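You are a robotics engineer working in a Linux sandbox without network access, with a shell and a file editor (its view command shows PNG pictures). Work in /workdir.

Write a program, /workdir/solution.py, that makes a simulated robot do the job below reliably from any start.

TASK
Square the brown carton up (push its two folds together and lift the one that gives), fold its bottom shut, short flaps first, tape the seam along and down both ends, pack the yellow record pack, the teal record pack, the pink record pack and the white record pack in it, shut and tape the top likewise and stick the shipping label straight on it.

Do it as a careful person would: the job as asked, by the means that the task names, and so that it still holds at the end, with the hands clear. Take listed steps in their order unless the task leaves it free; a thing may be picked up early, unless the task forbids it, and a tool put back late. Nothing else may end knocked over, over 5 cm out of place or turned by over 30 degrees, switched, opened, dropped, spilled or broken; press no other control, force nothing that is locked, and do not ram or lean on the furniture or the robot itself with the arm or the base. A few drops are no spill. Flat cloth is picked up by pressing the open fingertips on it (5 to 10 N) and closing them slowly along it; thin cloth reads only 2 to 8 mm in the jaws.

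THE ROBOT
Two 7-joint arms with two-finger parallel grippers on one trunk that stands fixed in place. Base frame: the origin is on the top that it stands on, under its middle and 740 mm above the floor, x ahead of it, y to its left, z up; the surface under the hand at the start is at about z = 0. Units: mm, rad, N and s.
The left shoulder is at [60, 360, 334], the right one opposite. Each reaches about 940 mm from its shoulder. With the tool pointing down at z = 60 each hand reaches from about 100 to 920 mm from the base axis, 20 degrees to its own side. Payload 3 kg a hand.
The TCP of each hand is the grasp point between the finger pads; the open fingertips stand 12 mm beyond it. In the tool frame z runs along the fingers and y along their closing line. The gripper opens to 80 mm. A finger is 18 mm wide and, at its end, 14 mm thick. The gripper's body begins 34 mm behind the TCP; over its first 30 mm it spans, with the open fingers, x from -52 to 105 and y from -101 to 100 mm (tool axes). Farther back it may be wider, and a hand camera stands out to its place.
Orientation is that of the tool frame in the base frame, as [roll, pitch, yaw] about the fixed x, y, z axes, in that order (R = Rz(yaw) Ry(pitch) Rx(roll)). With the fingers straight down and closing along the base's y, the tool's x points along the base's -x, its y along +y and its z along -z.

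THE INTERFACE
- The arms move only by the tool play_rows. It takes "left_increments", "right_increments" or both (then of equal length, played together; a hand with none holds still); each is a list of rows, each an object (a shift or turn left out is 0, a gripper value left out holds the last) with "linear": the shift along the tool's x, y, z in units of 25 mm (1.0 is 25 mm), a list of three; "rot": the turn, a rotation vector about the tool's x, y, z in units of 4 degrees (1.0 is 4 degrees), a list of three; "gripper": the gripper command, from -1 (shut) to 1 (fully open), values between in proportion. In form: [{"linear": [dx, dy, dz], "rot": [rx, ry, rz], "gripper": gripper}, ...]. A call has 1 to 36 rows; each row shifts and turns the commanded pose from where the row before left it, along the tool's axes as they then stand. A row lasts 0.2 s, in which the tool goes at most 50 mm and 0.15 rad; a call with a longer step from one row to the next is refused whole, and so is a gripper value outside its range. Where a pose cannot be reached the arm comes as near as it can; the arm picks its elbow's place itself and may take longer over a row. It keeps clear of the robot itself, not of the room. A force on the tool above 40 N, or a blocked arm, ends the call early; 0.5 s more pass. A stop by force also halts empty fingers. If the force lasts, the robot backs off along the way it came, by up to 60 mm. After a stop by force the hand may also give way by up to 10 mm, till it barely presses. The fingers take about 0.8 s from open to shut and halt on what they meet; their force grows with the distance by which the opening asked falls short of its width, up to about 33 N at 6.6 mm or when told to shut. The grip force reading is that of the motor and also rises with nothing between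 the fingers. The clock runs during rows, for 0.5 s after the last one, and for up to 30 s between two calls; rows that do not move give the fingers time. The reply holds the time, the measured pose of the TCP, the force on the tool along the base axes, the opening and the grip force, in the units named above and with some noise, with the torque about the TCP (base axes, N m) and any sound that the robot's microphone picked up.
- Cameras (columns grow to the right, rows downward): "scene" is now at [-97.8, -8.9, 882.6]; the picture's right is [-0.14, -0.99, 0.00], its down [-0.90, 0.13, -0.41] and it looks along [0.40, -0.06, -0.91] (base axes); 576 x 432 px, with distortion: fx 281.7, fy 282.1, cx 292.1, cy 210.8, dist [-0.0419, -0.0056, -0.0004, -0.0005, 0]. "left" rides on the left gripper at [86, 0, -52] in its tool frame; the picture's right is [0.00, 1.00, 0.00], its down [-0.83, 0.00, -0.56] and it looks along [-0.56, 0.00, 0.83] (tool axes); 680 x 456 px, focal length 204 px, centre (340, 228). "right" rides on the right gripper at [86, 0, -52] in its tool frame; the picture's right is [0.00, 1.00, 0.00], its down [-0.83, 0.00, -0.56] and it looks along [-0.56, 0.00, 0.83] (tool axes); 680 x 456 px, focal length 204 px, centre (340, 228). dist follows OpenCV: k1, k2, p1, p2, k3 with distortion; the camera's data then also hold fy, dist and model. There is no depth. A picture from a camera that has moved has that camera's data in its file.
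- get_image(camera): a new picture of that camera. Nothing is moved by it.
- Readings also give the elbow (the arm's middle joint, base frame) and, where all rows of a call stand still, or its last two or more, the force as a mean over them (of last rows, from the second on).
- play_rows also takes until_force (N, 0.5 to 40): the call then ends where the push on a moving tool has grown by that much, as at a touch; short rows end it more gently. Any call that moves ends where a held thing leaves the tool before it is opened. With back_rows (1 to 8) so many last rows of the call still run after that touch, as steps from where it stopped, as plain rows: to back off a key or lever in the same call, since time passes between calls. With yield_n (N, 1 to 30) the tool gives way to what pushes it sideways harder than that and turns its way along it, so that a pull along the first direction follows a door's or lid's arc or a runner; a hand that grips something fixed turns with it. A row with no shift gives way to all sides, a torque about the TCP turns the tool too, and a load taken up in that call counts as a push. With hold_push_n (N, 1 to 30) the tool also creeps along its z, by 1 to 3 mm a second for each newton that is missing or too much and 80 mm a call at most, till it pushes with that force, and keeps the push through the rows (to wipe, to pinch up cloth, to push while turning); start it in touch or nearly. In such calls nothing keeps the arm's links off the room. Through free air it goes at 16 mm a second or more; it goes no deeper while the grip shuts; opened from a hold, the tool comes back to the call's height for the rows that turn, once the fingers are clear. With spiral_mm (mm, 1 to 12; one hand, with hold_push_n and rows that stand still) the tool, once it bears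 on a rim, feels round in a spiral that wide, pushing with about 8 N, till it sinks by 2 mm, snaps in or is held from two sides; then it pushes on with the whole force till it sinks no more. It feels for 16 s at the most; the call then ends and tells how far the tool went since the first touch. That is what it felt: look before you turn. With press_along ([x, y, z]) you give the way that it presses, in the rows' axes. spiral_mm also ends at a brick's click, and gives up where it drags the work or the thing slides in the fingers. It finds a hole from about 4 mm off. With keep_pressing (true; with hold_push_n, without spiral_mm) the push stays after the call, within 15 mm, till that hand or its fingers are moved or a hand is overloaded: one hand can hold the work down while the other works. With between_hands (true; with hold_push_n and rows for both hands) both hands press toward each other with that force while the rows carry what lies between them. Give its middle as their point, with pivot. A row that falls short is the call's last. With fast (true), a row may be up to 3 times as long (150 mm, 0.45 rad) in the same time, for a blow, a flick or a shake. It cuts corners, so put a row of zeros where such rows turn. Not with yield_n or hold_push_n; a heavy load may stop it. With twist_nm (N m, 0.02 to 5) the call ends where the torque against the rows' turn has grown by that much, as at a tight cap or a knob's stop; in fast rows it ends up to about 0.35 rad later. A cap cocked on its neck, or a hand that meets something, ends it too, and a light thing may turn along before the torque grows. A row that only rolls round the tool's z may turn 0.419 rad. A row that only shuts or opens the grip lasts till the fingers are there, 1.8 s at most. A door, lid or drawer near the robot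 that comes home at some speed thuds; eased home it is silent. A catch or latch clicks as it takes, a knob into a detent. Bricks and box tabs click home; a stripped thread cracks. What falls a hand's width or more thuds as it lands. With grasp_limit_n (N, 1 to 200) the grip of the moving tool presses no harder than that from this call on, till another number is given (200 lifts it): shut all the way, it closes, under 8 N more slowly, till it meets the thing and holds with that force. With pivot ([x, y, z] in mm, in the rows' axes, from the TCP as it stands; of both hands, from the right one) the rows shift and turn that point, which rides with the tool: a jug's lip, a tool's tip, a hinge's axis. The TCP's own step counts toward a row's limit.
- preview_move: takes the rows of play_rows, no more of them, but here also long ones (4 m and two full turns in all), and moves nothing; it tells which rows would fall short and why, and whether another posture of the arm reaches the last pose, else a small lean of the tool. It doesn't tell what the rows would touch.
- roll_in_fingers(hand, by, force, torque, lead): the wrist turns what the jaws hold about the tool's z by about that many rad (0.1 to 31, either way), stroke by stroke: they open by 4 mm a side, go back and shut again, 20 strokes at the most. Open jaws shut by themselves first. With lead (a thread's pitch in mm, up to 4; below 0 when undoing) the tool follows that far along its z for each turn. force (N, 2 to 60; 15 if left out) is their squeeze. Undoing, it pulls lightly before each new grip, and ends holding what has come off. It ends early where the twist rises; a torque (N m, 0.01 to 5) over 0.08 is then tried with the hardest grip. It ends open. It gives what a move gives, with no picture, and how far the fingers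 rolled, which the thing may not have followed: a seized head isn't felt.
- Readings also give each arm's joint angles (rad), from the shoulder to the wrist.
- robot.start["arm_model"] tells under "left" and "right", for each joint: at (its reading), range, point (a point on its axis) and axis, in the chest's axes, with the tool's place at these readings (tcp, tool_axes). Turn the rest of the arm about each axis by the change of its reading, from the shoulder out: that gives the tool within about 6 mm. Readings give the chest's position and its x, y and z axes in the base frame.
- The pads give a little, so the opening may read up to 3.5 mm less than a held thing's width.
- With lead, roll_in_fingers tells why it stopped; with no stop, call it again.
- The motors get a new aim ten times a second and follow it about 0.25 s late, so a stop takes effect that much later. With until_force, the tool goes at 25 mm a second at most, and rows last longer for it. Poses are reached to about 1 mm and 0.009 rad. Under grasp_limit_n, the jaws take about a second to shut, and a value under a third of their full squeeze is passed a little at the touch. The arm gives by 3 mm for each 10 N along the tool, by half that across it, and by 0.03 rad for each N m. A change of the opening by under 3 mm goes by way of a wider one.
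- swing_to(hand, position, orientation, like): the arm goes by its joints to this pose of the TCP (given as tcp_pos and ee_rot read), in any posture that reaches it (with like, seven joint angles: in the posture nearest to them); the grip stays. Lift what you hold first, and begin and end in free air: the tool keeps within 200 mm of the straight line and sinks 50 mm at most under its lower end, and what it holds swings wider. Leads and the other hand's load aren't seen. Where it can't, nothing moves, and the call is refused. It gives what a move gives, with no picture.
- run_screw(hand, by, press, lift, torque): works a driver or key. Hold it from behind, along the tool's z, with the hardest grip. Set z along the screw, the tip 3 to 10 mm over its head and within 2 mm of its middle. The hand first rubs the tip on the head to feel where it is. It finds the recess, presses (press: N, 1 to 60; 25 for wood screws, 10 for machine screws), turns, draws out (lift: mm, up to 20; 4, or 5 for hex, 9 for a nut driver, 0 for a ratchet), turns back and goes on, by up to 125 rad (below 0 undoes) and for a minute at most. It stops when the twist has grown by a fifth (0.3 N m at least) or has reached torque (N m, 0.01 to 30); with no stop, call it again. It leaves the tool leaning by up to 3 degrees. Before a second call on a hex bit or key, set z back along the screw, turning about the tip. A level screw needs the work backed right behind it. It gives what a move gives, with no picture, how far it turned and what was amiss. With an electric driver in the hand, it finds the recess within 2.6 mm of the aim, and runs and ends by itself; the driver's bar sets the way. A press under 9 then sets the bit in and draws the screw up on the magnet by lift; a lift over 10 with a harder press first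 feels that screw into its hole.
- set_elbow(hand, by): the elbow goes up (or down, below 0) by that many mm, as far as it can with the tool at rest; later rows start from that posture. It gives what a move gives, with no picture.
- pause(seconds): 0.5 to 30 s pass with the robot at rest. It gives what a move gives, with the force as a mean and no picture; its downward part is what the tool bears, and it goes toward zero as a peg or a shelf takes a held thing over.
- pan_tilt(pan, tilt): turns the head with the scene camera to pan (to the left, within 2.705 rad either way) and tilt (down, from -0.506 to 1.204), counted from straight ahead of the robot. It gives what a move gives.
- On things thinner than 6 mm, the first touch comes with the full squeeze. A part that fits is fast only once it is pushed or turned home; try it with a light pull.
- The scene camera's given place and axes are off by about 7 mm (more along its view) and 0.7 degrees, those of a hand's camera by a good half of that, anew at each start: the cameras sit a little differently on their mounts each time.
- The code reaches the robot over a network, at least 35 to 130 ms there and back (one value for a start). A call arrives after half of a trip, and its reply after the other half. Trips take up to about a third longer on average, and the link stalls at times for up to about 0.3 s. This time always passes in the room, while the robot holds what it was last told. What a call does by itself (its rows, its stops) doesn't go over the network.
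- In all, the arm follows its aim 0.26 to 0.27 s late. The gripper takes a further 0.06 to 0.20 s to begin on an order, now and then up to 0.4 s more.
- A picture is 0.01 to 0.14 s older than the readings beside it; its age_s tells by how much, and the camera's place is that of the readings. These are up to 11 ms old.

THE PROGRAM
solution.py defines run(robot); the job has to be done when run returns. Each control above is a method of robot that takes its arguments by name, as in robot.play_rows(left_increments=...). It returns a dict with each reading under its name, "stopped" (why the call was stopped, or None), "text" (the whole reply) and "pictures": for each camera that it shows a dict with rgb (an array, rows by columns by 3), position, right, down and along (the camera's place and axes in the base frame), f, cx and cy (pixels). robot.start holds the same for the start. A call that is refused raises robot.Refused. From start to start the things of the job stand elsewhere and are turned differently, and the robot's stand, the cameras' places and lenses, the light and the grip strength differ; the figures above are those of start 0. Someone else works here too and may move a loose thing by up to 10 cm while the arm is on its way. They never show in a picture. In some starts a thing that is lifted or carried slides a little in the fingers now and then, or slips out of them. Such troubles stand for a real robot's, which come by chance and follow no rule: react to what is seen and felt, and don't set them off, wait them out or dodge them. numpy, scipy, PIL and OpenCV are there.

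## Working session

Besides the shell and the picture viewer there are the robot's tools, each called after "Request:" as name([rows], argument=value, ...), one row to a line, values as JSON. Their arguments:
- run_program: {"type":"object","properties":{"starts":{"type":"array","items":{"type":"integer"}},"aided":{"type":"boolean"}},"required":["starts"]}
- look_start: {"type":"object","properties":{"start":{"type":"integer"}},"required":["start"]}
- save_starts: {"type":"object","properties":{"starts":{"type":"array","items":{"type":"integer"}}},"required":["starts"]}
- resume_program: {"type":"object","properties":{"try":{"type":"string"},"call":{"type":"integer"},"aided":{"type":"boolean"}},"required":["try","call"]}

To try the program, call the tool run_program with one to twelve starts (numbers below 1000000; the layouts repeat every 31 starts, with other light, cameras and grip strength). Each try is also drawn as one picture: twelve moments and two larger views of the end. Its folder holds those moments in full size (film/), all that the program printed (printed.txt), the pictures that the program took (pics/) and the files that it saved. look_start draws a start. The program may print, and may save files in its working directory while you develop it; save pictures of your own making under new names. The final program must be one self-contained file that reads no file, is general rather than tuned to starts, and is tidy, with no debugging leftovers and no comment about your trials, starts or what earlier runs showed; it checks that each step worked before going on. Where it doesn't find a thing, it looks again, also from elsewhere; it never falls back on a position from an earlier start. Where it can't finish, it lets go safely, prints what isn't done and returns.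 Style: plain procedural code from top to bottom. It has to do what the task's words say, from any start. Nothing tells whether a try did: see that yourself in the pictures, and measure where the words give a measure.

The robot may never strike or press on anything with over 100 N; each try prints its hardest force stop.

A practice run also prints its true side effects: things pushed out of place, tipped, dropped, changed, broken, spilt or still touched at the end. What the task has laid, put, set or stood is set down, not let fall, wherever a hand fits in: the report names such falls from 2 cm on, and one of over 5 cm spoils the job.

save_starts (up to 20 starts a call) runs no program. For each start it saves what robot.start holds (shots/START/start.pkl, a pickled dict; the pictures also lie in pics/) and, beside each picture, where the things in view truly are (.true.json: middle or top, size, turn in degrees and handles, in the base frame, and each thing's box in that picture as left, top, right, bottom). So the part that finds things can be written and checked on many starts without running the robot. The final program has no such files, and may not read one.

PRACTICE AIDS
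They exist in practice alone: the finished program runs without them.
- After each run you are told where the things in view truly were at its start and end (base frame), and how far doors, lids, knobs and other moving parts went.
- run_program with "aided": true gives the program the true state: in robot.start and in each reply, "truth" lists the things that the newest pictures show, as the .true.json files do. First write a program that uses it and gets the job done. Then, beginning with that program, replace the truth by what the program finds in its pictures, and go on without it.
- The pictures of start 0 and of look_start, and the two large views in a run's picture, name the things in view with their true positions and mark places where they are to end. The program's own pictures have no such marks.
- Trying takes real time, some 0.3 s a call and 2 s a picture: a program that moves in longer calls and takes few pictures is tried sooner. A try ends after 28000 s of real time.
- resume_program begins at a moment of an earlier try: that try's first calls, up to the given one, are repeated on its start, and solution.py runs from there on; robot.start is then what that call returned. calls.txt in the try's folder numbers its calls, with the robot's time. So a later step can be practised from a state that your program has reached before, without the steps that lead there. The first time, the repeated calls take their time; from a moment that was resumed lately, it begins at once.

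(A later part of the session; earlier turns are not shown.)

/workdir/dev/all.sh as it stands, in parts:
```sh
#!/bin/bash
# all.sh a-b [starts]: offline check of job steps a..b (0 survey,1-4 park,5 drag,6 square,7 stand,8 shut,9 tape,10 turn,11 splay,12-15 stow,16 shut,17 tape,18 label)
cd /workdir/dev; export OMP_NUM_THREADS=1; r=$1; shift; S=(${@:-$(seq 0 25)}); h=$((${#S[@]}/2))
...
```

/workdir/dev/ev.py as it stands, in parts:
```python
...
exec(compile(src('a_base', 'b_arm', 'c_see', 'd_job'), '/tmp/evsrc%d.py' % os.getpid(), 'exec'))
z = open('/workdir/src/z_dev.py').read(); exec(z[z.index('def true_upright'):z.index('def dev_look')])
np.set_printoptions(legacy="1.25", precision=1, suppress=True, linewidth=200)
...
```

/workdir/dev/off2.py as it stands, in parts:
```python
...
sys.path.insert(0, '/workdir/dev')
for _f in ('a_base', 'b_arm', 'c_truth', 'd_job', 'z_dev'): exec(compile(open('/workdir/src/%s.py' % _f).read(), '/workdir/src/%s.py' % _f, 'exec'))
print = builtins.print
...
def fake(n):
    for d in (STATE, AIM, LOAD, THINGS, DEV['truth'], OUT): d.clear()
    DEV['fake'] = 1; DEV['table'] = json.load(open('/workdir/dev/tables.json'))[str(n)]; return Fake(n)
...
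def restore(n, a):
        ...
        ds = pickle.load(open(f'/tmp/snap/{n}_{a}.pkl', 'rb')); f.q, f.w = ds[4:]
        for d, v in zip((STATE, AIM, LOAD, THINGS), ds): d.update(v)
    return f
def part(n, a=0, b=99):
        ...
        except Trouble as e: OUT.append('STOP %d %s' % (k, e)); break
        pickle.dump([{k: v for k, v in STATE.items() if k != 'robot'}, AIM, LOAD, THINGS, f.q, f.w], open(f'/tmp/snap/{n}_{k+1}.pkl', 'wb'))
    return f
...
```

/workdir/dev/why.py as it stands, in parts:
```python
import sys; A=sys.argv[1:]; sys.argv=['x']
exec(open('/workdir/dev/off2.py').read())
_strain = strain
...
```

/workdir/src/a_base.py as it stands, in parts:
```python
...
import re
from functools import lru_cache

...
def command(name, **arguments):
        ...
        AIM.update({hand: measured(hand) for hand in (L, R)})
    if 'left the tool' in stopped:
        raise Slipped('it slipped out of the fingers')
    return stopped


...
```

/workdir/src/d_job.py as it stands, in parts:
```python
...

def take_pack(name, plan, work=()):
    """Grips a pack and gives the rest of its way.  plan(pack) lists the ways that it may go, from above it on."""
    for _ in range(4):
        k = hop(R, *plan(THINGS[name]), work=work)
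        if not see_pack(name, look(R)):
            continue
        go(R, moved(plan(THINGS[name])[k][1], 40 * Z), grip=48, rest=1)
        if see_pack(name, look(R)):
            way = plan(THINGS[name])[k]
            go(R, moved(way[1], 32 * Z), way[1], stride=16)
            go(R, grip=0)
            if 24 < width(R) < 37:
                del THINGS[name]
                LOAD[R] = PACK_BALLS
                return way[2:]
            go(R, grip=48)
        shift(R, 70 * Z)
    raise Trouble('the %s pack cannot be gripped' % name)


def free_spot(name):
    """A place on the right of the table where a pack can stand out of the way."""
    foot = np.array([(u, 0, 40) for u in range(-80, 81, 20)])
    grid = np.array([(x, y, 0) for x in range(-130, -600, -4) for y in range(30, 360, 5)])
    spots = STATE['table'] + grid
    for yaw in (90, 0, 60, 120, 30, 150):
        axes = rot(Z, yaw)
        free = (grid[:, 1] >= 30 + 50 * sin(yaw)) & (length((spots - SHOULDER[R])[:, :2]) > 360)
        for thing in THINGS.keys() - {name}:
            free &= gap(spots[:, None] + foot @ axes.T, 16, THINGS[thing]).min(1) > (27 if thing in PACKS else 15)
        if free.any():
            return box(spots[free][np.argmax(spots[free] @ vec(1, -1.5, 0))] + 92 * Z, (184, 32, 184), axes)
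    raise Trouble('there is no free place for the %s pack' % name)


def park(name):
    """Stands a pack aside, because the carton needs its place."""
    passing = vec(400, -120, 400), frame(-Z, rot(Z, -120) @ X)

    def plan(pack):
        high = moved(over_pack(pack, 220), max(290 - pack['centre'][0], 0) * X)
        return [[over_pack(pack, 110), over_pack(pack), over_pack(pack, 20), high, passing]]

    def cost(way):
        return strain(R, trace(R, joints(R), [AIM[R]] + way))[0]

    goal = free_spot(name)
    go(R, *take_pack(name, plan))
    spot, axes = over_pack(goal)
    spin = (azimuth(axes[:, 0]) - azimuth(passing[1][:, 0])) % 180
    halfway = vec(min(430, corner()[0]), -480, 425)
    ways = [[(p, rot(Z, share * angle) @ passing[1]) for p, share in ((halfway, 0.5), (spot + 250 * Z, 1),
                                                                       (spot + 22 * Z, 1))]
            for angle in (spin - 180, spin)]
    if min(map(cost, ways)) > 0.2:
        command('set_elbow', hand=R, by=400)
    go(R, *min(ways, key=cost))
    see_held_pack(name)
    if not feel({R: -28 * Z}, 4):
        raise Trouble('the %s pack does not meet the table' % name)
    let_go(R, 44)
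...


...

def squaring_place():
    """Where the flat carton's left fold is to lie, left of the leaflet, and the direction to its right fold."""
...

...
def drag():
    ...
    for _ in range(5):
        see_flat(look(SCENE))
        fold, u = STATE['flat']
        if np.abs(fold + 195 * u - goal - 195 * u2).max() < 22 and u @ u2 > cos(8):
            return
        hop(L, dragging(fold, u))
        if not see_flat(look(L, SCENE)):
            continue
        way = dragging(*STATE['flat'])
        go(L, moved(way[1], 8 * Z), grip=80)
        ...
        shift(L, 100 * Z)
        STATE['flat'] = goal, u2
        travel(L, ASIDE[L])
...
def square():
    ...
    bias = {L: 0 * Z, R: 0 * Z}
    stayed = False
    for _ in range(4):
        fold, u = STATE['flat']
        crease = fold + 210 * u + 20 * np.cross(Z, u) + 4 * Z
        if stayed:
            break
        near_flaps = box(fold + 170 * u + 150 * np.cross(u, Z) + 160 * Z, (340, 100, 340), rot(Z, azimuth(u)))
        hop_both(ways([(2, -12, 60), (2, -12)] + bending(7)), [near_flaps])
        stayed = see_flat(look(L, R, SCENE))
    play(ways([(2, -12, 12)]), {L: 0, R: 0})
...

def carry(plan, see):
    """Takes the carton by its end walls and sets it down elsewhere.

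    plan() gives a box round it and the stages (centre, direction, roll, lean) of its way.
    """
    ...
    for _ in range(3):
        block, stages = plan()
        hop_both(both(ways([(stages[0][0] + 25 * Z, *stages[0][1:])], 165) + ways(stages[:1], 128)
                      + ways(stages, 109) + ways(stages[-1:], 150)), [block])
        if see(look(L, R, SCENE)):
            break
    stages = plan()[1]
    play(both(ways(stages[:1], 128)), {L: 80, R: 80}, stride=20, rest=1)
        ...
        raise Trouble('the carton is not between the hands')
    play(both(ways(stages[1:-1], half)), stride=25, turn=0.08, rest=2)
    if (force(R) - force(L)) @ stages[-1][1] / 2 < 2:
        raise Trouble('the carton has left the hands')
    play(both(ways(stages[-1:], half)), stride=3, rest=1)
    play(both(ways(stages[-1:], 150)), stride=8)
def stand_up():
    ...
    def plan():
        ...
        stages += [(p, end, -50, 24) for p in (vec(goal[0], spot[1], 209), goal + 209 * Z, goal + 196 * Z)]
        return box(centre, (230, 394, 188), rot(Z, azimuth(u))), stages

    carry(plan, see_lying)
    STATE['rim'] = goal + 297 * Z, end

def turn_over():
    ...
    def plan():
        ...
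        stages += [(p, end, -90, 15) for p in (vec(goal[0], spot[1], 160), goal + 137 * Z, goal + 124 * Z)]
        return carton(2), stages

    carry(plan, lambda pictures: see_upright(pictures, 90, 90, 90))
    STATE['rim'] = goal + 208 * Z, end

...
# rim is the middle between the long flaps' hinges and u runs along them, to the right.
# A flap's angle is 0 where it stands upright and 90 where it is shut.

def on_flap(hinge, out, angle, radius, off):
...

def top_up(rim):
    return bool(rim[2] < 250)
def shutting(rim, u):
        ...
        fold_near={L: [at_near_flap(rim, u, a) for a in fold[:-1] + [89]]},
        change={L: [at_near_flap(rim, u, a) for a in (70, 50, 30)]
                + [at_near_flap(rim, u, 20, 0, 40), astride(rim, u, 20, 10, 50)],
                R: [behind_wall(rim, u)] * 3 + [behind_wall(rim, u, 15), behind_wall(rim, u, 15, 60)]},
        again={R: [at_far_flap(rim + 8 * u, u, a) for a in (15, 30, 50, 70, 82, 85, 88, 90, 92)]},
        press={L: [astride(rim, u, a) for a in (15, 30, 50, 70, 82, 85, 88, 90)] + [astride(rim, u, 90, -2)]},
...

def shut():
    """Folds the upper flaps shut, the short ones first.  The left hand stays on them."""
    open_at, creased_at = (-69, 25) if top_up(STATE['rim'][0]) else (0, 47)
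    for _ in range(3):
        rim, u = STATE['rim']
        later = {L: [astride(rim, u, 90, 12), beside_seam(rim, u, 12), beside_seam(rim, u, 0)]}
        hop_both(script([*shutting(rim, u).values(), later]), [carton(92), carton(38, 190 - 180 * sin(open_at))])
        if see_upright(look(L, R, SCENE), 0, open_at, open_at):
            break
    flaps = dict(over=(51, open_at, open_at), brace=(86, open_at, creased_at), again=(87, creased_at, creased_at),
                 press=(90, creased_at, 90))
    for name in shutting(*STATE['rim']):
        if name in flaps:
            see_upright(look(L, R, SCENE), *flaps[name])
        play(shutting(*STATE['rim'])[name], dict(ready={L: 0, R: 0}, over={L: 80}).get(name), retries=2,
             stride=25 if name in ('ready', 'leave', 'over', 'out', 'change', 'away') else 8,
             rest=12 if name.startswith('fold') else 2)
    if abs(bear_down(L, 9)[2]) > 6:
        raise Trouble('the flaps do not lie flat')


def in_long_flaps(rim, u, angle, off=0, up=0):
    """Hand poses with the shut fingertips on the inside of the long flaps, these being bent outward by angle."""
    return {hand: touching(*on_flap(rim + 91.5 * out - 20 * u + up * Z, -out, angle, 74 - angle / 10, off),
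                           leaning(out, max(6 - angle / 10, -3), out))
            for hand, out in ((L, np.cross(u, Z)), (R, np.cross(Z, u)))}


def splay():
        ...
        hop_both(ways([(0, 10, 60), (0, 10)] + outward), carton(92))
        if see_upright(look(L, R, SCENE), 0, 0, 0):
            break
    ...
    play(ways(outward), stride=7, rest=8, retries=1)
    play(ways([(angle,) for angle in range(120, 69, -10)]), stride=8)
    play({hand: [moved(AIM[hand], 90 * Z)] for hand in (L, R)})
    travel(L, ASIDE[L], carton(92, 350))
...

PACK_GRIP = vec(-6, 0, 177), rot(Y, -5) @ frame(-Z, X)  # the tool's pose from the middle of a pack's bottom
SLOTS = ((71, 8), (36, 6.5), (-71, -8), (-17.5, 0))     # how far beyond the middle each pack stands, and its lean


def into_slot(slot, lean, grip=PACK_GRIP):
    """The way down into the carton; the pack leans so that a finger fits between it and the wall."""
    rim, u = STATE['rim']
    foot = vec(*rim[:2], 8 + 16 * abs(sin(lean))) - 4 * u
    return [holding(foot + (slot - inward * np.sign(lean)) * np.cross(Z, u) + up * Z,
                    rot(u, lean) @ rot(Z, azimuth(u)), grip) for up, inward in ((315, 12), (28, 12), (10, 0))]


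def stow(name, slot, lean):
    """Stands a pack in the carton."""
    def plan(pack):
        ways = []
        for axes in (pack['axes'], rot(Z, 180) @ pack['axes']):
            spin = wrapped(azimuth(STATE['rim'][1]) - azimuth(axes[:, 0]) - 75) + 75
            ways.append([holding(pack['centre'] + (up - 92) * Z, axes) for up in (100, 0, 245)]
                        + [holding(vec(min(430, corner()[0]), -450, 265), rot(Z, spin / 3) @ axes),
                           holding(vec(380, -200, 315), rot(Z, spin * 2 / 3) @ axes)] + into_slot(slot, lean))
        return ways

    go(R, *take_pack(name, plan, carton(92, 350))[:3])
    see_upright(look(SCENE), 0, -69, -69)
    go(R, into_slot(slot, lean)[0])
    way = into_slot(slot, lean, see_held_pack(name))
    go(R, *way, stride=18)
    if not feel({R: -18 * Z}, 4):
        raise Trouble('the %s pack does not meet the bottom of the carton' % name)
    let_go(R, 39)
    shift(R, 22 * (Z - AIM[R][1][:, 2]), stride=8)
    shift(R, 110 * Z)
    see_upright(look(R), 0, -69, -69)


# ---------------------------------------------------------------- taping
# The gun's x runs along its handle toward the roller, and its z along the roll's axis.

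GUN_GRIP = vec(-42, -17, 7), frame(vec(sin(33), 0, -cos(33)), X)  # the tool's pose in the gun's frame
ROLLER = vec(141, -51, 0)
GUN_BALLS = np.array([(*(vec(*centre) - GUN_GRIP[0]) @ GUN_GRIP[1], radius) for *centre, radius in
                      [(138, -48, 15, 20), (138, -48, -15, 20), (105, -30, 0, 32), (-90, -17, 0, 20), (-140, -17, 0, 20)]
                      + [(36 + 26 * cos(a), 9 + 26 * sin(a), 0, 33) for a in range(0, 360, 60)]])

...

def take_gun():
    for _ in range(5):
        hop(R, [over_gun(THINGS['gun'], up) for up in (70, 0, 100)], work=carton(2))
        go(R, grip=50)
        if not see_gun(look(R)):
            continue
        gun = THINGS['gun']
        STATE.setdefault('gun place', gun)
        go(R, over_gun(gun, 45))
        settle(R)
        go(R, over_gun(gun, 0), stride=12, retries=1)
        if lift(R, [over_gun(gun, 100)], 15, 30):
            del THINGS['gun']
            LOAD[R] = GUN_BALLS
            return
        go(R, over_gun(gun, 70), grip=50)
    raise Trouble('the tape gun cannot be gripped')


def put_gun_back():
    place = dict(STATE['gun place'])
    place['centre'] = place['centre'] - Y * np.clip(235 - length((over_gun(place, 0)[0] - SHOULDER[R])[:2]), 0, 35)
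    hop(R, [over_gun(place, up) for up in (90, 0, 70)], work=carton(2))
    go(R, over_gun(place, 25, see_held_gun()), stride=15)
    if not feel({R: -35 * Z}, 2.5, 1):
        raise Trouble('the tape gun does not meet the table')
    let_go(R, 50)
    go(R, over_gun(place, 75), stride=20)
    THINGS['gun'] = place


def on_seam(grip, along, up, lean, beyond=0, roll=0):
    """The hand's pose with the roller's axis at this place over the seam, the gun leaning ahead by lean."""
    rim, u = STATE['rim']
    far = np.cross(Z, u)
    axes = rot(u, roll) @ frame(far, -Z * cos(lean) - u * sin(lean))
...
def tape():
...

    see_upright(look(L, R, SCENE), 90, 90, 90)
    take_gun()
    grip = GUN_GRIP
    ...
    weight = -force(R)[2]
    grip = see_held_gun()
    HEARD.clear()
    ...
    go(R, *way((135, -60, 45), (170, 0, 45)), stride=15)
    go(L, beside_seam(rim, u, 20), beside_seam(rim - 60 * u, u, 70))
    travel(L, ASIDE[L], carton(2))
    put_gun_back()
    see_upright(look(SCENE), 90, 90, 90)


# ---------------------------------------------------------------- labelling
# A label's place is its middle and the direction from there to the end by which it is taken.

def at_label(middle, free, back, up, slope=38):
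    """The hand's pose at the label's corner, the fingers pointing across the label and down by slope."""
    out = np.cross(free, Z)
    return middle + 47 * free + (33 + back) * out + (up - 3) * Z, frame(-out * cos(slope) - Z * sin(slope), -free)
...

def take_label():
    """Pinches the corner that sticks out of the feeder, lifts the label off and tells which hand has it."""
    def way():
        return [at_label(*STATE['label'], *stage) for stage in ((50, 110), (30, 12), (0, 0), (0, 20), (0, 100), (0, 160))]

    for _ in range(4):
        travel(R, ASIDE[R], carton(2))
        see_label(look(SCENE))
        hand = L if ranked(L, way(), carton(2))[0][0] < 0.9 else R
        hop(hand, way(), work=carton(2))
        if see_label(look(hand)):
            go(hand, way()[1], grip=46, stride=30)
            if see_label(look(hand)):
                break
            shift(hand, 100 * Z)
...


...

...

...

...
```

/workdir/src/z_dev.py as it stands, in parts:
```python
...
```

```bash
cd /workdir/dev; cat > ed.py <<'E'
import re
def _p(f): return f if f.startswith('/') else '/workdir/src/' + f + '.py'
def sub(f, *pairs):
    s = open(_p(f)).read()
    for a, b in zip(pairs[::2], pairs[1::2]):
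        if s.count(a) == 1: s = s.replace(a, b)
        else: print('!! SUB FAILED', s.count(a), repr(a[:70]))
    open(_p(f), 'w').write(s)
def fn(f, new, name=None):
    s = open(_p(f)).read(); new = new.strip('\n'); name = name or re.match(r'def (\w+)', new)[1]; m0 = re.search(r'^def %s\(' % name, s, re.M)
    if not m0: return print('!! FN FAILED', name)
    a = m0.start(); m = re.search(r'\n+(?=\S)|\n*\Z', s[a:]); open(_p(f), 'w').write(s[:a] + new + s[a + (m.start() if new else m.end()):])
E
cat > /tmp/e.py <<'E'
from ed import *
D='d_job'
fn(D,'''
def grasp(name, thinnest, thickest, load):
    """Shuts the right hand, and tells whether the thing is between its fingers."""
    go(R, grip=0, retries=1)
    if thinnest < width(R) < thickest:
        (origin, axes), (p, tool_axes) = PLACES[name], measured(R)
        STATE['held'] = name, ((p - origin) @ axes, axes.T @ tool_axes)
        LOAD[R] = load
        del THINGS[name]
    return R in LOAD


def let_go(place, opening):
    """Opens the right hand on the thing that it has set down at this place."""
    go(R, grip=opening, rest=2)
    del LOAD[R]
    note(STATE.pop('held')[0], place)
''','lift')
fn(D,'''
def take_pack(name, plan, work=()):
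    """Grips a pack and gives the rest of its way.  plan(centre, axes) is that way, from above the pack on."""
    def ways():
        centre, axes = PLACES[name]
        return [plan(centre, axes), plan(centre, rot(Z, 180) @ axes)]

    for _ in range(5):
        k = hop(R, *ways(), work=work)
        if not stayed(name, R):
            continue
        go(R, moved(ways()[k][1], 40 * Z), grip=48, rest=1)
        if see(name, look(R)):
            way = ways()[k]
            go(R, moved(way[1], 32 * Z), way[1], stride=16)
            if grasp(name, 24, 37, PACK_BALLS):
                return way[2:]
            go(R, grip=48)
        shift(R, 70 * Z)
    raise Trouble('the %s pack cannot be gripped' % name)


def stand_pack(name, centre, grip):
    """Sets the pack, which hangs a little above that place, down on the table."""
    axes = frame(Z, AIM[R][1][:, 0])
    go(R, holding(centre + 12 * Z, axes, see_held(name, grip)), stride=10)
    if not feel({R: -20 * Z}, 4):
        raise Trouble('the %s pack does not meet the table' % name)
    let_go((centre, axes), 44)
    shift(R, 70 * Z)
    see(name, look(R))
''')
sub(D,"            return box(spots[free][np.argmax(spots[free] @ vec(1, -1.5, 0))] + 92 * Z, (184, 32, 184), axes)","            return spots[free][np.argmax(spots[free] @ vec(1, -1.5, 0))] + 92 * Z, yaw")
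fn(D,'''
def park(name):
    """Stands a pack aside, because the carton needs its place."""
    passing = vec(400, -120, 400), frame(-Z, rot(Z, -120) @ X)

    def plan(centre, axes):
        axes = frame(Z, axes[:, 0] * np.sign(axes[:, 0] @ (SHOULDER[R] - centre)))
        return [holding(centre + by, axes, PARK_GRIP)
                for by in (110 * Z, 0, 20 * Z, vec(max(290 - centre[0], 0), 0, 220))] + [passing]

    def cost(way):
        return strain(R, trace(R, joints(R), [AIM[R]] + way))[0]

    spot, yaw = free_spot(name)
    go(R, *take_pack(name, plan))
    spin = (yaw - azimuth(passing[1][:, 0])) % 180
    halfway = vec(min(430, corner()[0]), -480, 425)
    ways = [[(p, rot(Z, share * angle) @ passing[1])
             for p, share in ((halfway, 0.5), (spot + 330 * Z, 1), (spot + 110 * Z, 1))]
            for angle in (spin - 180, spin)]
    if min(map(cost, ways)) > 0.2:
        command('set_elbow', hand=R, by=400)
    go(R, *min(ways, key=cost))
    stand_pack(name, spot, PARK_GRIP)
''')
sub(D,'def squaring_place():','''def left_fold():
    """The middle of the flat carton's left fold, and the direction from there to its right fold."""
    middle, axes = PLACES['carton']
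    return middle - 195 * axes[:, 0], axes[:, 0]


def squaring_place():''',
"""        see_flat(look(SCENE))
        fold, u = STATE['flat']
""","""        stayed('carton', SCENE)
        fold, u = left_fold()
""","see_flat(look(L, SCENE))","see('carton', look(L, SCENE))","dragging(*STATE['flat'])","dragging(*left_fold())",
"STATE['flat'] = goal, u2","note('carton', (goal + 195 * u2, frame(Z, u2)))",
"""    stayed = False
    for _ in range(4):
        fold, u = STATE['flat']
""","""    drag()
    steady = False
    for _ in range(4):
        fold, u = left_fold()
""","        if stayed:\n","        if steady:\n","stayed = see_flat(look(L, R, SCENE))","steady = see('carton', look(L, R, SCENE))",
"def carry(plan, see):","def carry(plan, see_it):","gives a box round it and the stages","gives the stages","block, stages = plan()","stages = plan()","150)), [block])","150)), carton(2))","if see(look(L, R, SCENE))","if see_it(look(L, R, SCENE))","plan()[1]","plan()",
"        return box(centre, (230, 394, 188), rot(Z, azimuth(u))), stages","        return stages","        return carton(2), stages","        return stages",
"STATE['rim'] = goal + 297 * Z, end","STATE.update(rim=(goal + 297 * Z, end), flaps=(0, 0, 0))","STATE['rim'] = goal + 208 * Z, end","STATE.update(rim=(goal + 208 * Z, end), flaps=(0, 0, 0))",
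"lambda pictures: see_upright(pictures, 90, 90, 90)","see_upright",
"half)), stride=25, turn=0.08, rest=2)","half)), stride=25, turn=0.08, rest=2, retries=1)",
"half)), stride=3, rest=1)","half)), stride=3, rest=1, retries=1)",
"and 90 where it is shut.","and 90 where it is shut.\n# STATE['flaps'] holds the angles of the short flaps, the near one and the far one.",
"""        change={L: [at_near_flap(rim, u, a) for a in (70, 50, 30)]
                + [at_near_flap(rim, u, 20, 0, 40), astride(rim, u, 20, 10, 50)],
                R: [behind_wall(rim, u)] * 3 + [behind_wall(rim, u, 15), behind_wall(rim, u, 15, 60)]},
""","""        rise={L: [at_near_flap(rim, u, a) for a in (70, 50, 30)] + [at_near_flap(rim, u, 20, 0, 40)],
              R: [behind_wall(rim, u)] * 3 + [behind_wall(rim, u, 15)]},
        change={L: [astride(rim, u, 20, 10, 50)], R: [behind_wall(rim, u, 15, 60)]},
""",
"see_upright(look(L, R, SCENE), 0, 0, 0)","see_upright(look(L, R, SCENE))",
"""    play(ways([(angle,) for angle in range(120, 69, -10)]), stride=8)
""","""    STATE['flaps'] = 0, -69, -69
    play(ways([(angle,) for angle in range(120, 69, -10)]), stride=8)
""",
"""PACK_GRIP = vec(-6, 0, 177), rot(Y, -5) @ frame(-Z, X)  # the tool's pose from the middle of a pack's bottom
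SLOTS = ((71, 8), (36, 6.5), (-71, -8), (-17.5, 0))     #""","""PACK_GRIP = vec(-6, 0, 85), rot(Y, -5) @ frame(-Z, X)
SLOTS = ((71, 8), (36, 6.5), (-71, -8), (-17.5, 0))  #""")
fn(D,'''
def shut():
    """Folds the upper flaps shut, the short ones first.  The left hand stays on them."""
    wide, creased = (-69, 25) if top_up(STATE['rim'][0]) else (0, 47)
    flaps_after = dict(fold_short=(51, wide, wide), fold_far=(86, wide, creased), fold_near=(87, creased, creased),
                       again=(90, creased, 90), press=(90, 90, 90))
    names = list(shutting(*STATE['rim']))
    if STATE['flaps'][1] > 0:
        names, STATE['flaps'] = names[names.index('change'):], flaps_after['fold_near']
    elif STATE['flaps'][2] > 0:
        names = names[names.index('out'):]
    for _ in range(3):
        rim, u = STATE['rim']
        later = {L: [astride(rim, u, 90, 12), beside_seam(rim, u, 12), beside_seam(rim, u, 0)]}
        hop_both(script([*map(shutting(rim, u).get, names), later]), carton(92) + carton(38, 190 - 180 * sin(wide)))
        if see_upright(look(L, R, SCENE)):
            break
    grips = {'over': {L: 80}, names[0]: {L: 80, R: 0}, 'ready': {L: 0, R: 0}}
    for name in names:
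        if name in ('over', 'brace', 'again', 'press'):
            see_upright(look(L, R, SCENE))
        play(shutting(*STATE['rim'])[name], grips.get(name), retries=2, rest=12 if name.startswith('fold') else 2,
             stride=25 if name in ('ready', 'leave', 'over', 'out', 'rise', 'change', 'away') else 8)
        STATE['flaps'] = flaps_after.get(name, STATE['flaps'])
    if abs(bear_down(L, 9)[2]) > 6:
        raise Trouble('the flaps do not lie flat')
''')
fn(D,'''
def into_slot(slot, lean, grip=PACK_GRIP):
    """The way down into the carton; the pack leans so that a finger fits between it and the wall."""
    rim, u = STATE['rim']
    axes = rot(u, lean) @ frame(Z, u)
    centre = vec(*rim[:2], 8 + 16 * abs(sin(lean))) - 4 * u + 92 * axes[:, 2]
    return [holding(centre + (slot - inward * np.sign(lean)) * np.cross(Z, u) + up * Z, axes, grip)
            for up, inward in ((315, 12), (28, 12), (10, 0))]
''')
fn(D,'''
def stow(name, slot, lean):
    """Stands a pack in the carton."""
    def plan(centre, axes):
        spin = wrapped(azimuth(STATE['rim'][1]) - azimuth(axes[:, 0]) - 75) + 75
        stages = [(centre + up * Z, 0) for up in (100, 0, 245)]
        stages += [(vec(min(430, corner()[0]), -450, 357), spin / 3), (vec(380, -200, 407), spin * 2 / 3)]
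        return [holding(p, rot(Z, angle) @ axes, PACK_GRIP) for p, angle in stages] + into_slot(slot, lean)

    go(R, *take_pack(name, plan, carton(92, 350))[:3])
    see_upright(look(SCENE))
    go(R, into_slot(slot, lean)[0])
    go(R, *into_slot(slot, lean, see_held(name, PACK_GRIP)), stride=18)
    if not feel({R: -18 * Z}, 4):
        raise Trouble('the %s pack does not meet the bottom of the carton' % name)
    let_go(PLACES[name], 39)
    del THINGS[name], PLACES[name]
    shift(R, 22 * (Z - AIM[R][1][:, 2]), stride=8, retries=1)
    shift(R, 110 * Z)


def check_pack(name, slot):
    views = look(R, SCENE)
    see_upright(views)
    top = on_carton(range(-80, 81, 10), slot + np.arange(-30, 31, 5), [-18])
    if max(share_of(name, [view], top) for view in views) < 0.15:
        raise Unseen('the %s pack does not show in the carton' % name)
''')
sub(D,'''def top_up(rim):''','''def on_carton(alongs, beyonds, ups):
    """A grid of points, counted from the middle of the rim."""
    rim, u = STATE['rim']
    return rim + np.stack(np.meshgrid(alongs, beyonds, ups), -1).reshape(-1, 3) @ frame(Z, u).T


def top_up(rim):''',
"""(105, -30, 0, 32), (-90, -17, 0, 20), (-140, -17, 0, 20)]
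""","""(105, -30, 0, 32)]
                      + [(x, -17, 0, 20) for x in (-90, -140)]
""")
fn(D,'''
def over_gun(place, up, grip=GUN_GRIP):
    """The hand's pose over the gun; it leans away from the arm's own base where the gun lies close to it."""
    p, axes = holding(*place, grip)
    outward = rot(place[1][:, 0], np.clip(0.55 * (235 - length((p - SHOULDER[R])[:2])), 0, 22))
    return p + up * outward @ Z, outward @ axes
''')
fn(D,'''
def take_gun():
    for _ in range(5):
        hop(R, [over_gun(PLACES['gun'], up) for up in (70, 0, 100)], work=carton(2))
        go(R, grip=50)
        if not stayed('gun', R):
            continue
        place = PLACES['gun']
        STATE.setdefault('gun place', place)
        go(R, over_gun(place, 45))
        settle(R)
        go(R, over_gun(place, 0), stride=12, retries=1)
        if grasp('gun', 15, 30, GUN_BALLS):
            go(R, over_gun(place, 100), stride=25)
            return
        go(R, over_gun(place, 70), grip=50)
    raise Trouble('the tape gun cannot be gripped')


def gun_grip():
    return see_held('gun', (STATE['held'][1][0] * (X + Z) + GUN_GRIP[0] * Y, GUN_GRIP[1]))
''')
fn(D,'''
def put_gun_back():
    origin, axes = STATE['gun place']
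    if R not in LOAD:
        if steps((origin, axes), PLACES['gun'], 40, 0.3) == 1:
            return
        take_gun()
    place = origin - Y * np.clip(235 - length((over_gun((origin, axes), 0)[0] - SHOULDER[R])[:2]), 0, 35), axes
    hop(R, [over_gun(place, up) for up in (90, 0, 70)], work=carton(60))
    go(R, over_gun(place, 25, gun_grip()), stride=15)
    if not feel({R: -35 * Z}, 2.5, 1):
        raise Trouble('the tape gun does not meet the table')
    let_go(place, 50)
    go(R, over_gun(place, 75), stride=20)
    see('gun', look(R))
''')
sub(D,"""    see_upright(look(L, R, SCENE), 90, 90, 90)
    take_gun()""","""    see_upright(look(L, R, SCENE))
    take_gun()""","grip = see_held_gun()","grip = gun_grip()",
"""    go(L, beside_seam(rim, u, 20), beside_seam(rim - 60 * u, u, 70))
    travel(L, ASIDE[L], carton(2))
    put_gun_back()
    see_upright(look(SCENE), 90, 90, 90)
""","""    go(L, beside_seam(rim, u, 20), beside_seam(rim - 60 * u, u, 70))
    travel(L, ASIDE[L], carton(2))
    views = look(R, SCENE)
    see_upright(views)
    if share_of('orange', views[1:], on_carton(range(-100, 101, 10), (-5, 5), [2])) < 0.7:
        raise Trouble('the tape does not cover the seam')


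def seal():
    shut()
    tape()
""")
s=open('/workdir/src/d_job.py').read()
s=s[:s.index('def take_label')]+'''def take_label():
    """Pinches the corner that sticks out of the feeder, lifts the label off and tells which hand has it."""
    def way():
        middle, axes = PLACES['feeder']
        return [at_label(middle, axes[:, 0], *stage) for stage in ((50, 110), (30, 12), (0, 0), (0, 20), (0, 110))]

    for _ in range(4):
        travel(R, ASIDE[R], carton(2))
        hand = L if ranked(L, way(), carton(2))[0][0] < 0.9 else R
        hop(hand, way(), work=carton(2))
        if see('feeder', look(hand, SCENE)):
            go(hand, way()[1], grip=46, stride=30)
            if see('feeder', look(hand)):
                break
            shift(hand, 100 * Z)
        travel(L, ASIDE[L], carton(2))
    else:
        raise Trouble('the feeder does not stay in place')
    go(hand, way()[1])
    settle(hand)
    go(hand, way()[2], stride=10, rest=1)
    go(hand, way()[3], grip=0, stride=5, rest=2)
    go(hand, way()[4], stride=10)
    middle, axes = PLACES['feeder']
    near_fingers = np.array([(x, y, 108) for x in range(-20, 21, 5) for y in range(-30, 1, 5)])
    if share_of('white', look(hand), middle + near_fingers @ axes.T) < 0.25:
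        raise Trouble('the label has not come along')
    LOAD[hand] = np.array([(x, 0, 35, 40) for x in (20, 80)])
    return hand


def label_place():
    rim, u = STATE['rim']
    return rim + 47 * np.cross(u, Z) + 2 * Z, -u


def labelling(hand, off=0, askew=0):
    """The moves by which one hand lays the label on the near flap, and the other pins it and wipes it down.

    They make up for a label that would lie so far off and askew.
    """
    (middle, free), helper = label_place(), other(hand)
    back = rot(Z, -askew)

    def held(*stages):
        return {hand: [at_label(middle + along * free - back @ (off * (X + Y)), back @ free, out, up, 60)
                       for along, out, up in stages]}

    def pressed(*stages):
        return {helper: [on_label(middle, free, *stage) for stage in stages]}

    return dict(ready={**held((0, -10, 110)), **pressed((-70, -70, 60))},
                lay=held((0, -34, 64), (0, -17, 48), (0, -9, 27)),
                pin=pressed((-45, -27, 25), (-45, -27, 9), (-45, -27, 6)),
                fix=pressed((-45, -27, 0), (-15, -27, 0), (-25, -18, 0)),
                loose=held((0, -8, 32)),
                peel=held((30, 12, 32), (50, 25, 45)),
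                away=held((170, 40, 120) if hand == L else (50, 100, 120)),
                wipe=pressed(*[(side * along, across, 0) for side, across in ((1, -27), (-1, -9), (1, 9), (-1, 27))
                               for along in (-46, 46)]))


def stick_label():
    hand = next(iter(LOAD), None) or take_label()
    helper = other(hand)
    hop_both(script(labelling(hand).values()), carton(2))
    see_upright(look(L, R, SCENE))
    moves = labelling(hand)
    play(moves['ready'], {helper: 0}, stride=25, rest=2)
    play(moves['lay'], stride=6, rest=2)
    seen, askew = see_label(look(L, R, SCENE), *label_place(), held=True)
    if abs(askew) > 3 or length(seen - label_place()[0]) > 7:
        moves = labelling(hand, seen - label_place()[0], askew)
        play(moves['lay'], stride=6, rest=2)
    play(moves['pin'], stride=6, rest=2, retries=1)
    if not feel({helper: -12 * Z}, 2, 0.6):
        raise Trouble('the label is not under the hand')
    for pose in moves['fix'][helper]:
        slide(helper, pose, 5, 7)
    del LOAD[hand]
    play(moves['loose'], {hand: 14}, stride=6, rest=2, retries=1)
    play(moves['peel'], stride=6, rest=2, retries=1)
    play(moves['away'], stride=25, retries=1)
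    for pose in moves['wipe'][helper]:
        slide(helper, pose, 5, 7)
    shift(helper, 90 * Z)
    travel(hand, ASIDE[hand], carton(2))


def check_label():
    views = look(L, R)
    for hand in (L, R):
        travel(hand, ASIDE[hand], carton(2))
    views += look(SCENE)
    see_upright(views)
    if abs(see_label(views, *label_place(), held=False)[1]) > 8:
        raise Trouble('the label is not straight')


# ---------------------------------------------------------------- the job

def retreat():
    """Draws the hands back, and sets down what the right one holds."""
    if 'held' in STATE and width(R) < 10:
        del STATE['held'], LOAD[R]
    for hand in (R, L):
        with suppress(Trouble):
            if hand == R and 'held' in STATE and STATE['held'][0] in PACKS:
                shift(R, max((500 if 'rim' in STATE else 390) - AIM[R][0][2], 1) * Z, stride=15, retries=1)
            elif AIM[hand][0][2] < 420:
                shift(hand, 40 * Z - 40 * AIM[hand][1][:, 2], stride=10, retries=1)
    with suppress(Trouble):
        travel(L, ASIDE[L], carton(92, 350))
    if 'held' in STATE and STATE['held'][0] == 'gun':
        put_gun_back()
    elif 'held' in STATE:
        name, grip = STATE['held']
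        centre, axes = PLACES[name]
        way = [holding(centre + up * Z, axes, grip) for up in (245, 30)]
        hop(R, way, work=carton(92, 350))
        go(R, way[1])
        stand_pack(name, centre, PACK_GRIP if 'rim' in STATE else PARK_GRIP)
    for hand in (R, L):
        travel(hand, ASIDE[hand], carton(92, 350))


def look_again():
    """Finds anew what a mishap may have moved."""
    if 'lying' in STATE:
        with suppress(Trouble):
            (see_upright if 'rim' in STATE else see_lying)(look(SCENE))
    for name in BOUNDS:
        if name in PLACES and name not in THINGS:
            search(name)


def job():
    """(what, step, arguments) for each step, in their order."""
    todo = [('finding the things', survey, ())]
    todo += [('standing the %s pack aside' % name, park, (name,)) for name in reversed(PACKS)]
    todo += [('squaring the carton up', square, ()),
             ('standing it up', stand_up, ()),
             ('shutting and taping the bottom', seal, ()),
             ('laying the tape gun down', put_gun_back, ()),
             ('turning the carton over', turn_over, ()),
             ('opening the top', splay, ())]
    for name, (slot, lean) in zip(PACKS, SLOTS):
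        todo += [('packing the %s pack' % name, stow, (name, slot, lean)), ('checking it', check_pack, (name, slot))]
    return todo + [('shutting and taping the top', seal, ()),
                   ('putting the tape gun back', put_gun_back, ()),
                   ('sticking the label on', stick_label, ()),
                   ('checking the label', check_label, ())]


def run(robot):
    STATE.update(robot=robot, readings=robot.start)
    AIM.update({hand: measured(hand) for hand in (L, R)})
    todo, failures = job(), 0
    while todo and failures < 3:
        what, step, arguments = todo[0]
        try:
            if failures:
                look_again()
            step(*arguments)
            todo, failures = todo[1:], 0
        except (Trouble, robot.Refused) as trouble:
            print('Trouble in %s: %s' % (what, trouble))
            failures += 1
            with suppress(Trouble, robot.Refused):
                retreat()
    if todo:
        print('Not done:', '; '.join(what for what, _, _ in todo))
'''
open('/workdir/src/d_job.py','w').write(s)
sub('a_base','from functools','from contextlib import suppress\nfrom functools',
"""    if 'left the tool' in stopped:
""","""    if 'left the tool' in stopped:
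        STATE.pop('held', None)
        LOAD.clear()
""")
open('/workdir/src/c_truth.py','w').write('''_t = open('/workdir/src/c_see.py').read(); exec(_t)
def look(*cameras): return [None for c in cameras]
def see_fingers(v): pass
def see_table(v): STATE['table'] = vec(*DEV['table'], 0); THINGS['wall'] = box(STATE['table'] + vec(50, 650, 300), (100, 3000, 1500))
def see(name, views, anywhere=False):
    if name in PLACES: note(name, PLACES[name]); return True
    t = DEV['truth'][dict(leaflet='leaflet', gun='red tape gun', carton='brown carton inside', feeder='shipping label').get(name, name + ' record pack')]; Q = rot(Z, t['yaw']); c = vec(*t.get('centre', t.get('top'))[:2], LIES[name][0])
    note(name, dict(leaflet=(c - 21.4 * Q[:, 1], Q), carton=(c + Q @ vec(90, 96.5, 0), Q), feeder=(c, rot(Z, -90) @ Q)).get(name, (c, Q))); return True
def see_lying(v): return True
def see_upright(v): return True
def see_held(n, grip): return grip
def see_label(v, m, f, held): return m, 0
def share_of(*a): return 1
''')
s=open('/workdir/src/z_dev.py').read(); a=s.index('def dev_look'); b=s.index('KNOWN =')
s=s[:a]+'''def dev_look(c):
    r = STATE['robot'].get_image(camera=c); s = keep(r); pic = r['pictures'][c]
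    if s: log('#%d look' % DEV['n'], s)
    pickle.dump(dict(cam=c, tag=where(), pic=dict(pic, rgb=cv2.imencode('.png', pic['rgb'])[1]), truth=DEV['fresh'], known=DEV['truth'], things=THINGS, places=PLACES, mounts=MOUNTS, load=LOAD, aim=AIM, state={k: v for k, v in STATE.items() if k not in ('robot', 'readings')}, r={k: v for k, v in STATE['readings'].items() if k not in ('pictures', 'truth')}), open('rec_%03d.pkl' % DEV['n'], 'wb'))
    return prepared(c, pic)
if '_t' not in globals():
    def look(*cameras): return [dev_look(c) for c in cameras]
    _locate, _share_of = locate, share_of
    def locate(name, *a, **k):
        b = _locate(name, *a, **k); log('    see#%d' % DEV['n'], name, b['pose'][0][:2].round(), '%.0f' % azimuth(b['pose'][1][:, 0]), 'sh%.0f' % (100 * b['share']), b['values'].round()); return b
    def share_of(c, *a):
        v = _share_of(c, *a); log('    share#%d' % DEV['n'], c, '%.2f' % v); return 1 if DEV.get('lenient') else v
'''+s[b:]
open('/workdir/src/z_dev.py','w').write(s)
sub('z_dev',"    look(L, R, SCENE); log('END","    look(SCENE); log('END","'wrapper', 'attempt'","'seal', 'stayed'")
sub('/workdir/dev/off2.py',"for d in (STATE, AIM, LOAD, THINGS, DEV","for d in (STATE, AIM, LOAD, THINGS, PLACES, DEV","ds[4:]","ds[5:]","zip((STATE, AIM, LOAD, THINGS), ds)","zip((STATE, AIM, LOAD, THINGS, PLACES), ds)","LOAD, THINGS, f.q","LOAD, THINGS, PLACES, f.q")
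sub('/workdir/dev/all.sh',"5 drag,6 square,7 stand,8 shut,9 tape,10 turn,11 splay,12-15 stow,16 shut,17 tape,18 label","5 square,6 stand,7 seal,8 gun,9 turn,10 splay,11-18 stow+check,19 seal,20 gun,21 label,22 check")
E
PYTHONPATH=. python3 /tmp/e.py; ./mk.sh see; cat /tmp/b.txt | tail -4 | cut -c100-200; time ./all.sh 0-22 12 16
```

```text
1915 ../solution.py
0 | pi e2/1 s46 f0 | fe e1/1 s51 f25@518,-292 | wh e1/0 s39 f27@532,-9 [ 647. -830.] 20s
0 | pi e1/0 s49 f0 | fe e1/0 s56 f21@539,-252 | wh e2/0 s33 f23@535,16 [ 648. -830.] 20s
 | pi e2/0 s52 f0 | fe e2/0 s58 f28@537,-209 | UNSEEN | wh e2/0 s30 f21@457,-87 [ 647. -829.] 22s
0 | pi e1/0 s44 f0 | fe e0/0 s58 f14@452,155 | wh e1/0 s40 f16@523,-60 [ 647. -879.] 21s
12 t567 cpu34 shut/hop_both:c8.44 STOP 19 no posture of the arms reaches there | survey:r-wall=4 park.yellow:load-leaflet=-13 stow.yellow:load-leaflet=-8
16 t743 cpu40 shut/hop_both:c1.06 stick_label/take_label/hop:cinf STOP 21 no posture of the arms reaches there | shut.over:r-leaflet=1 shut.hold:r-leaflet=1 shut.fold_far:r-leaflet=6 shut.out:r-leaflet=1 shut.brace:r-leaflet=2 shut.rise:r-leaflet=1 shut.change
real	0m41.065s
user	1m7.819s
sys	0m3.200s
```

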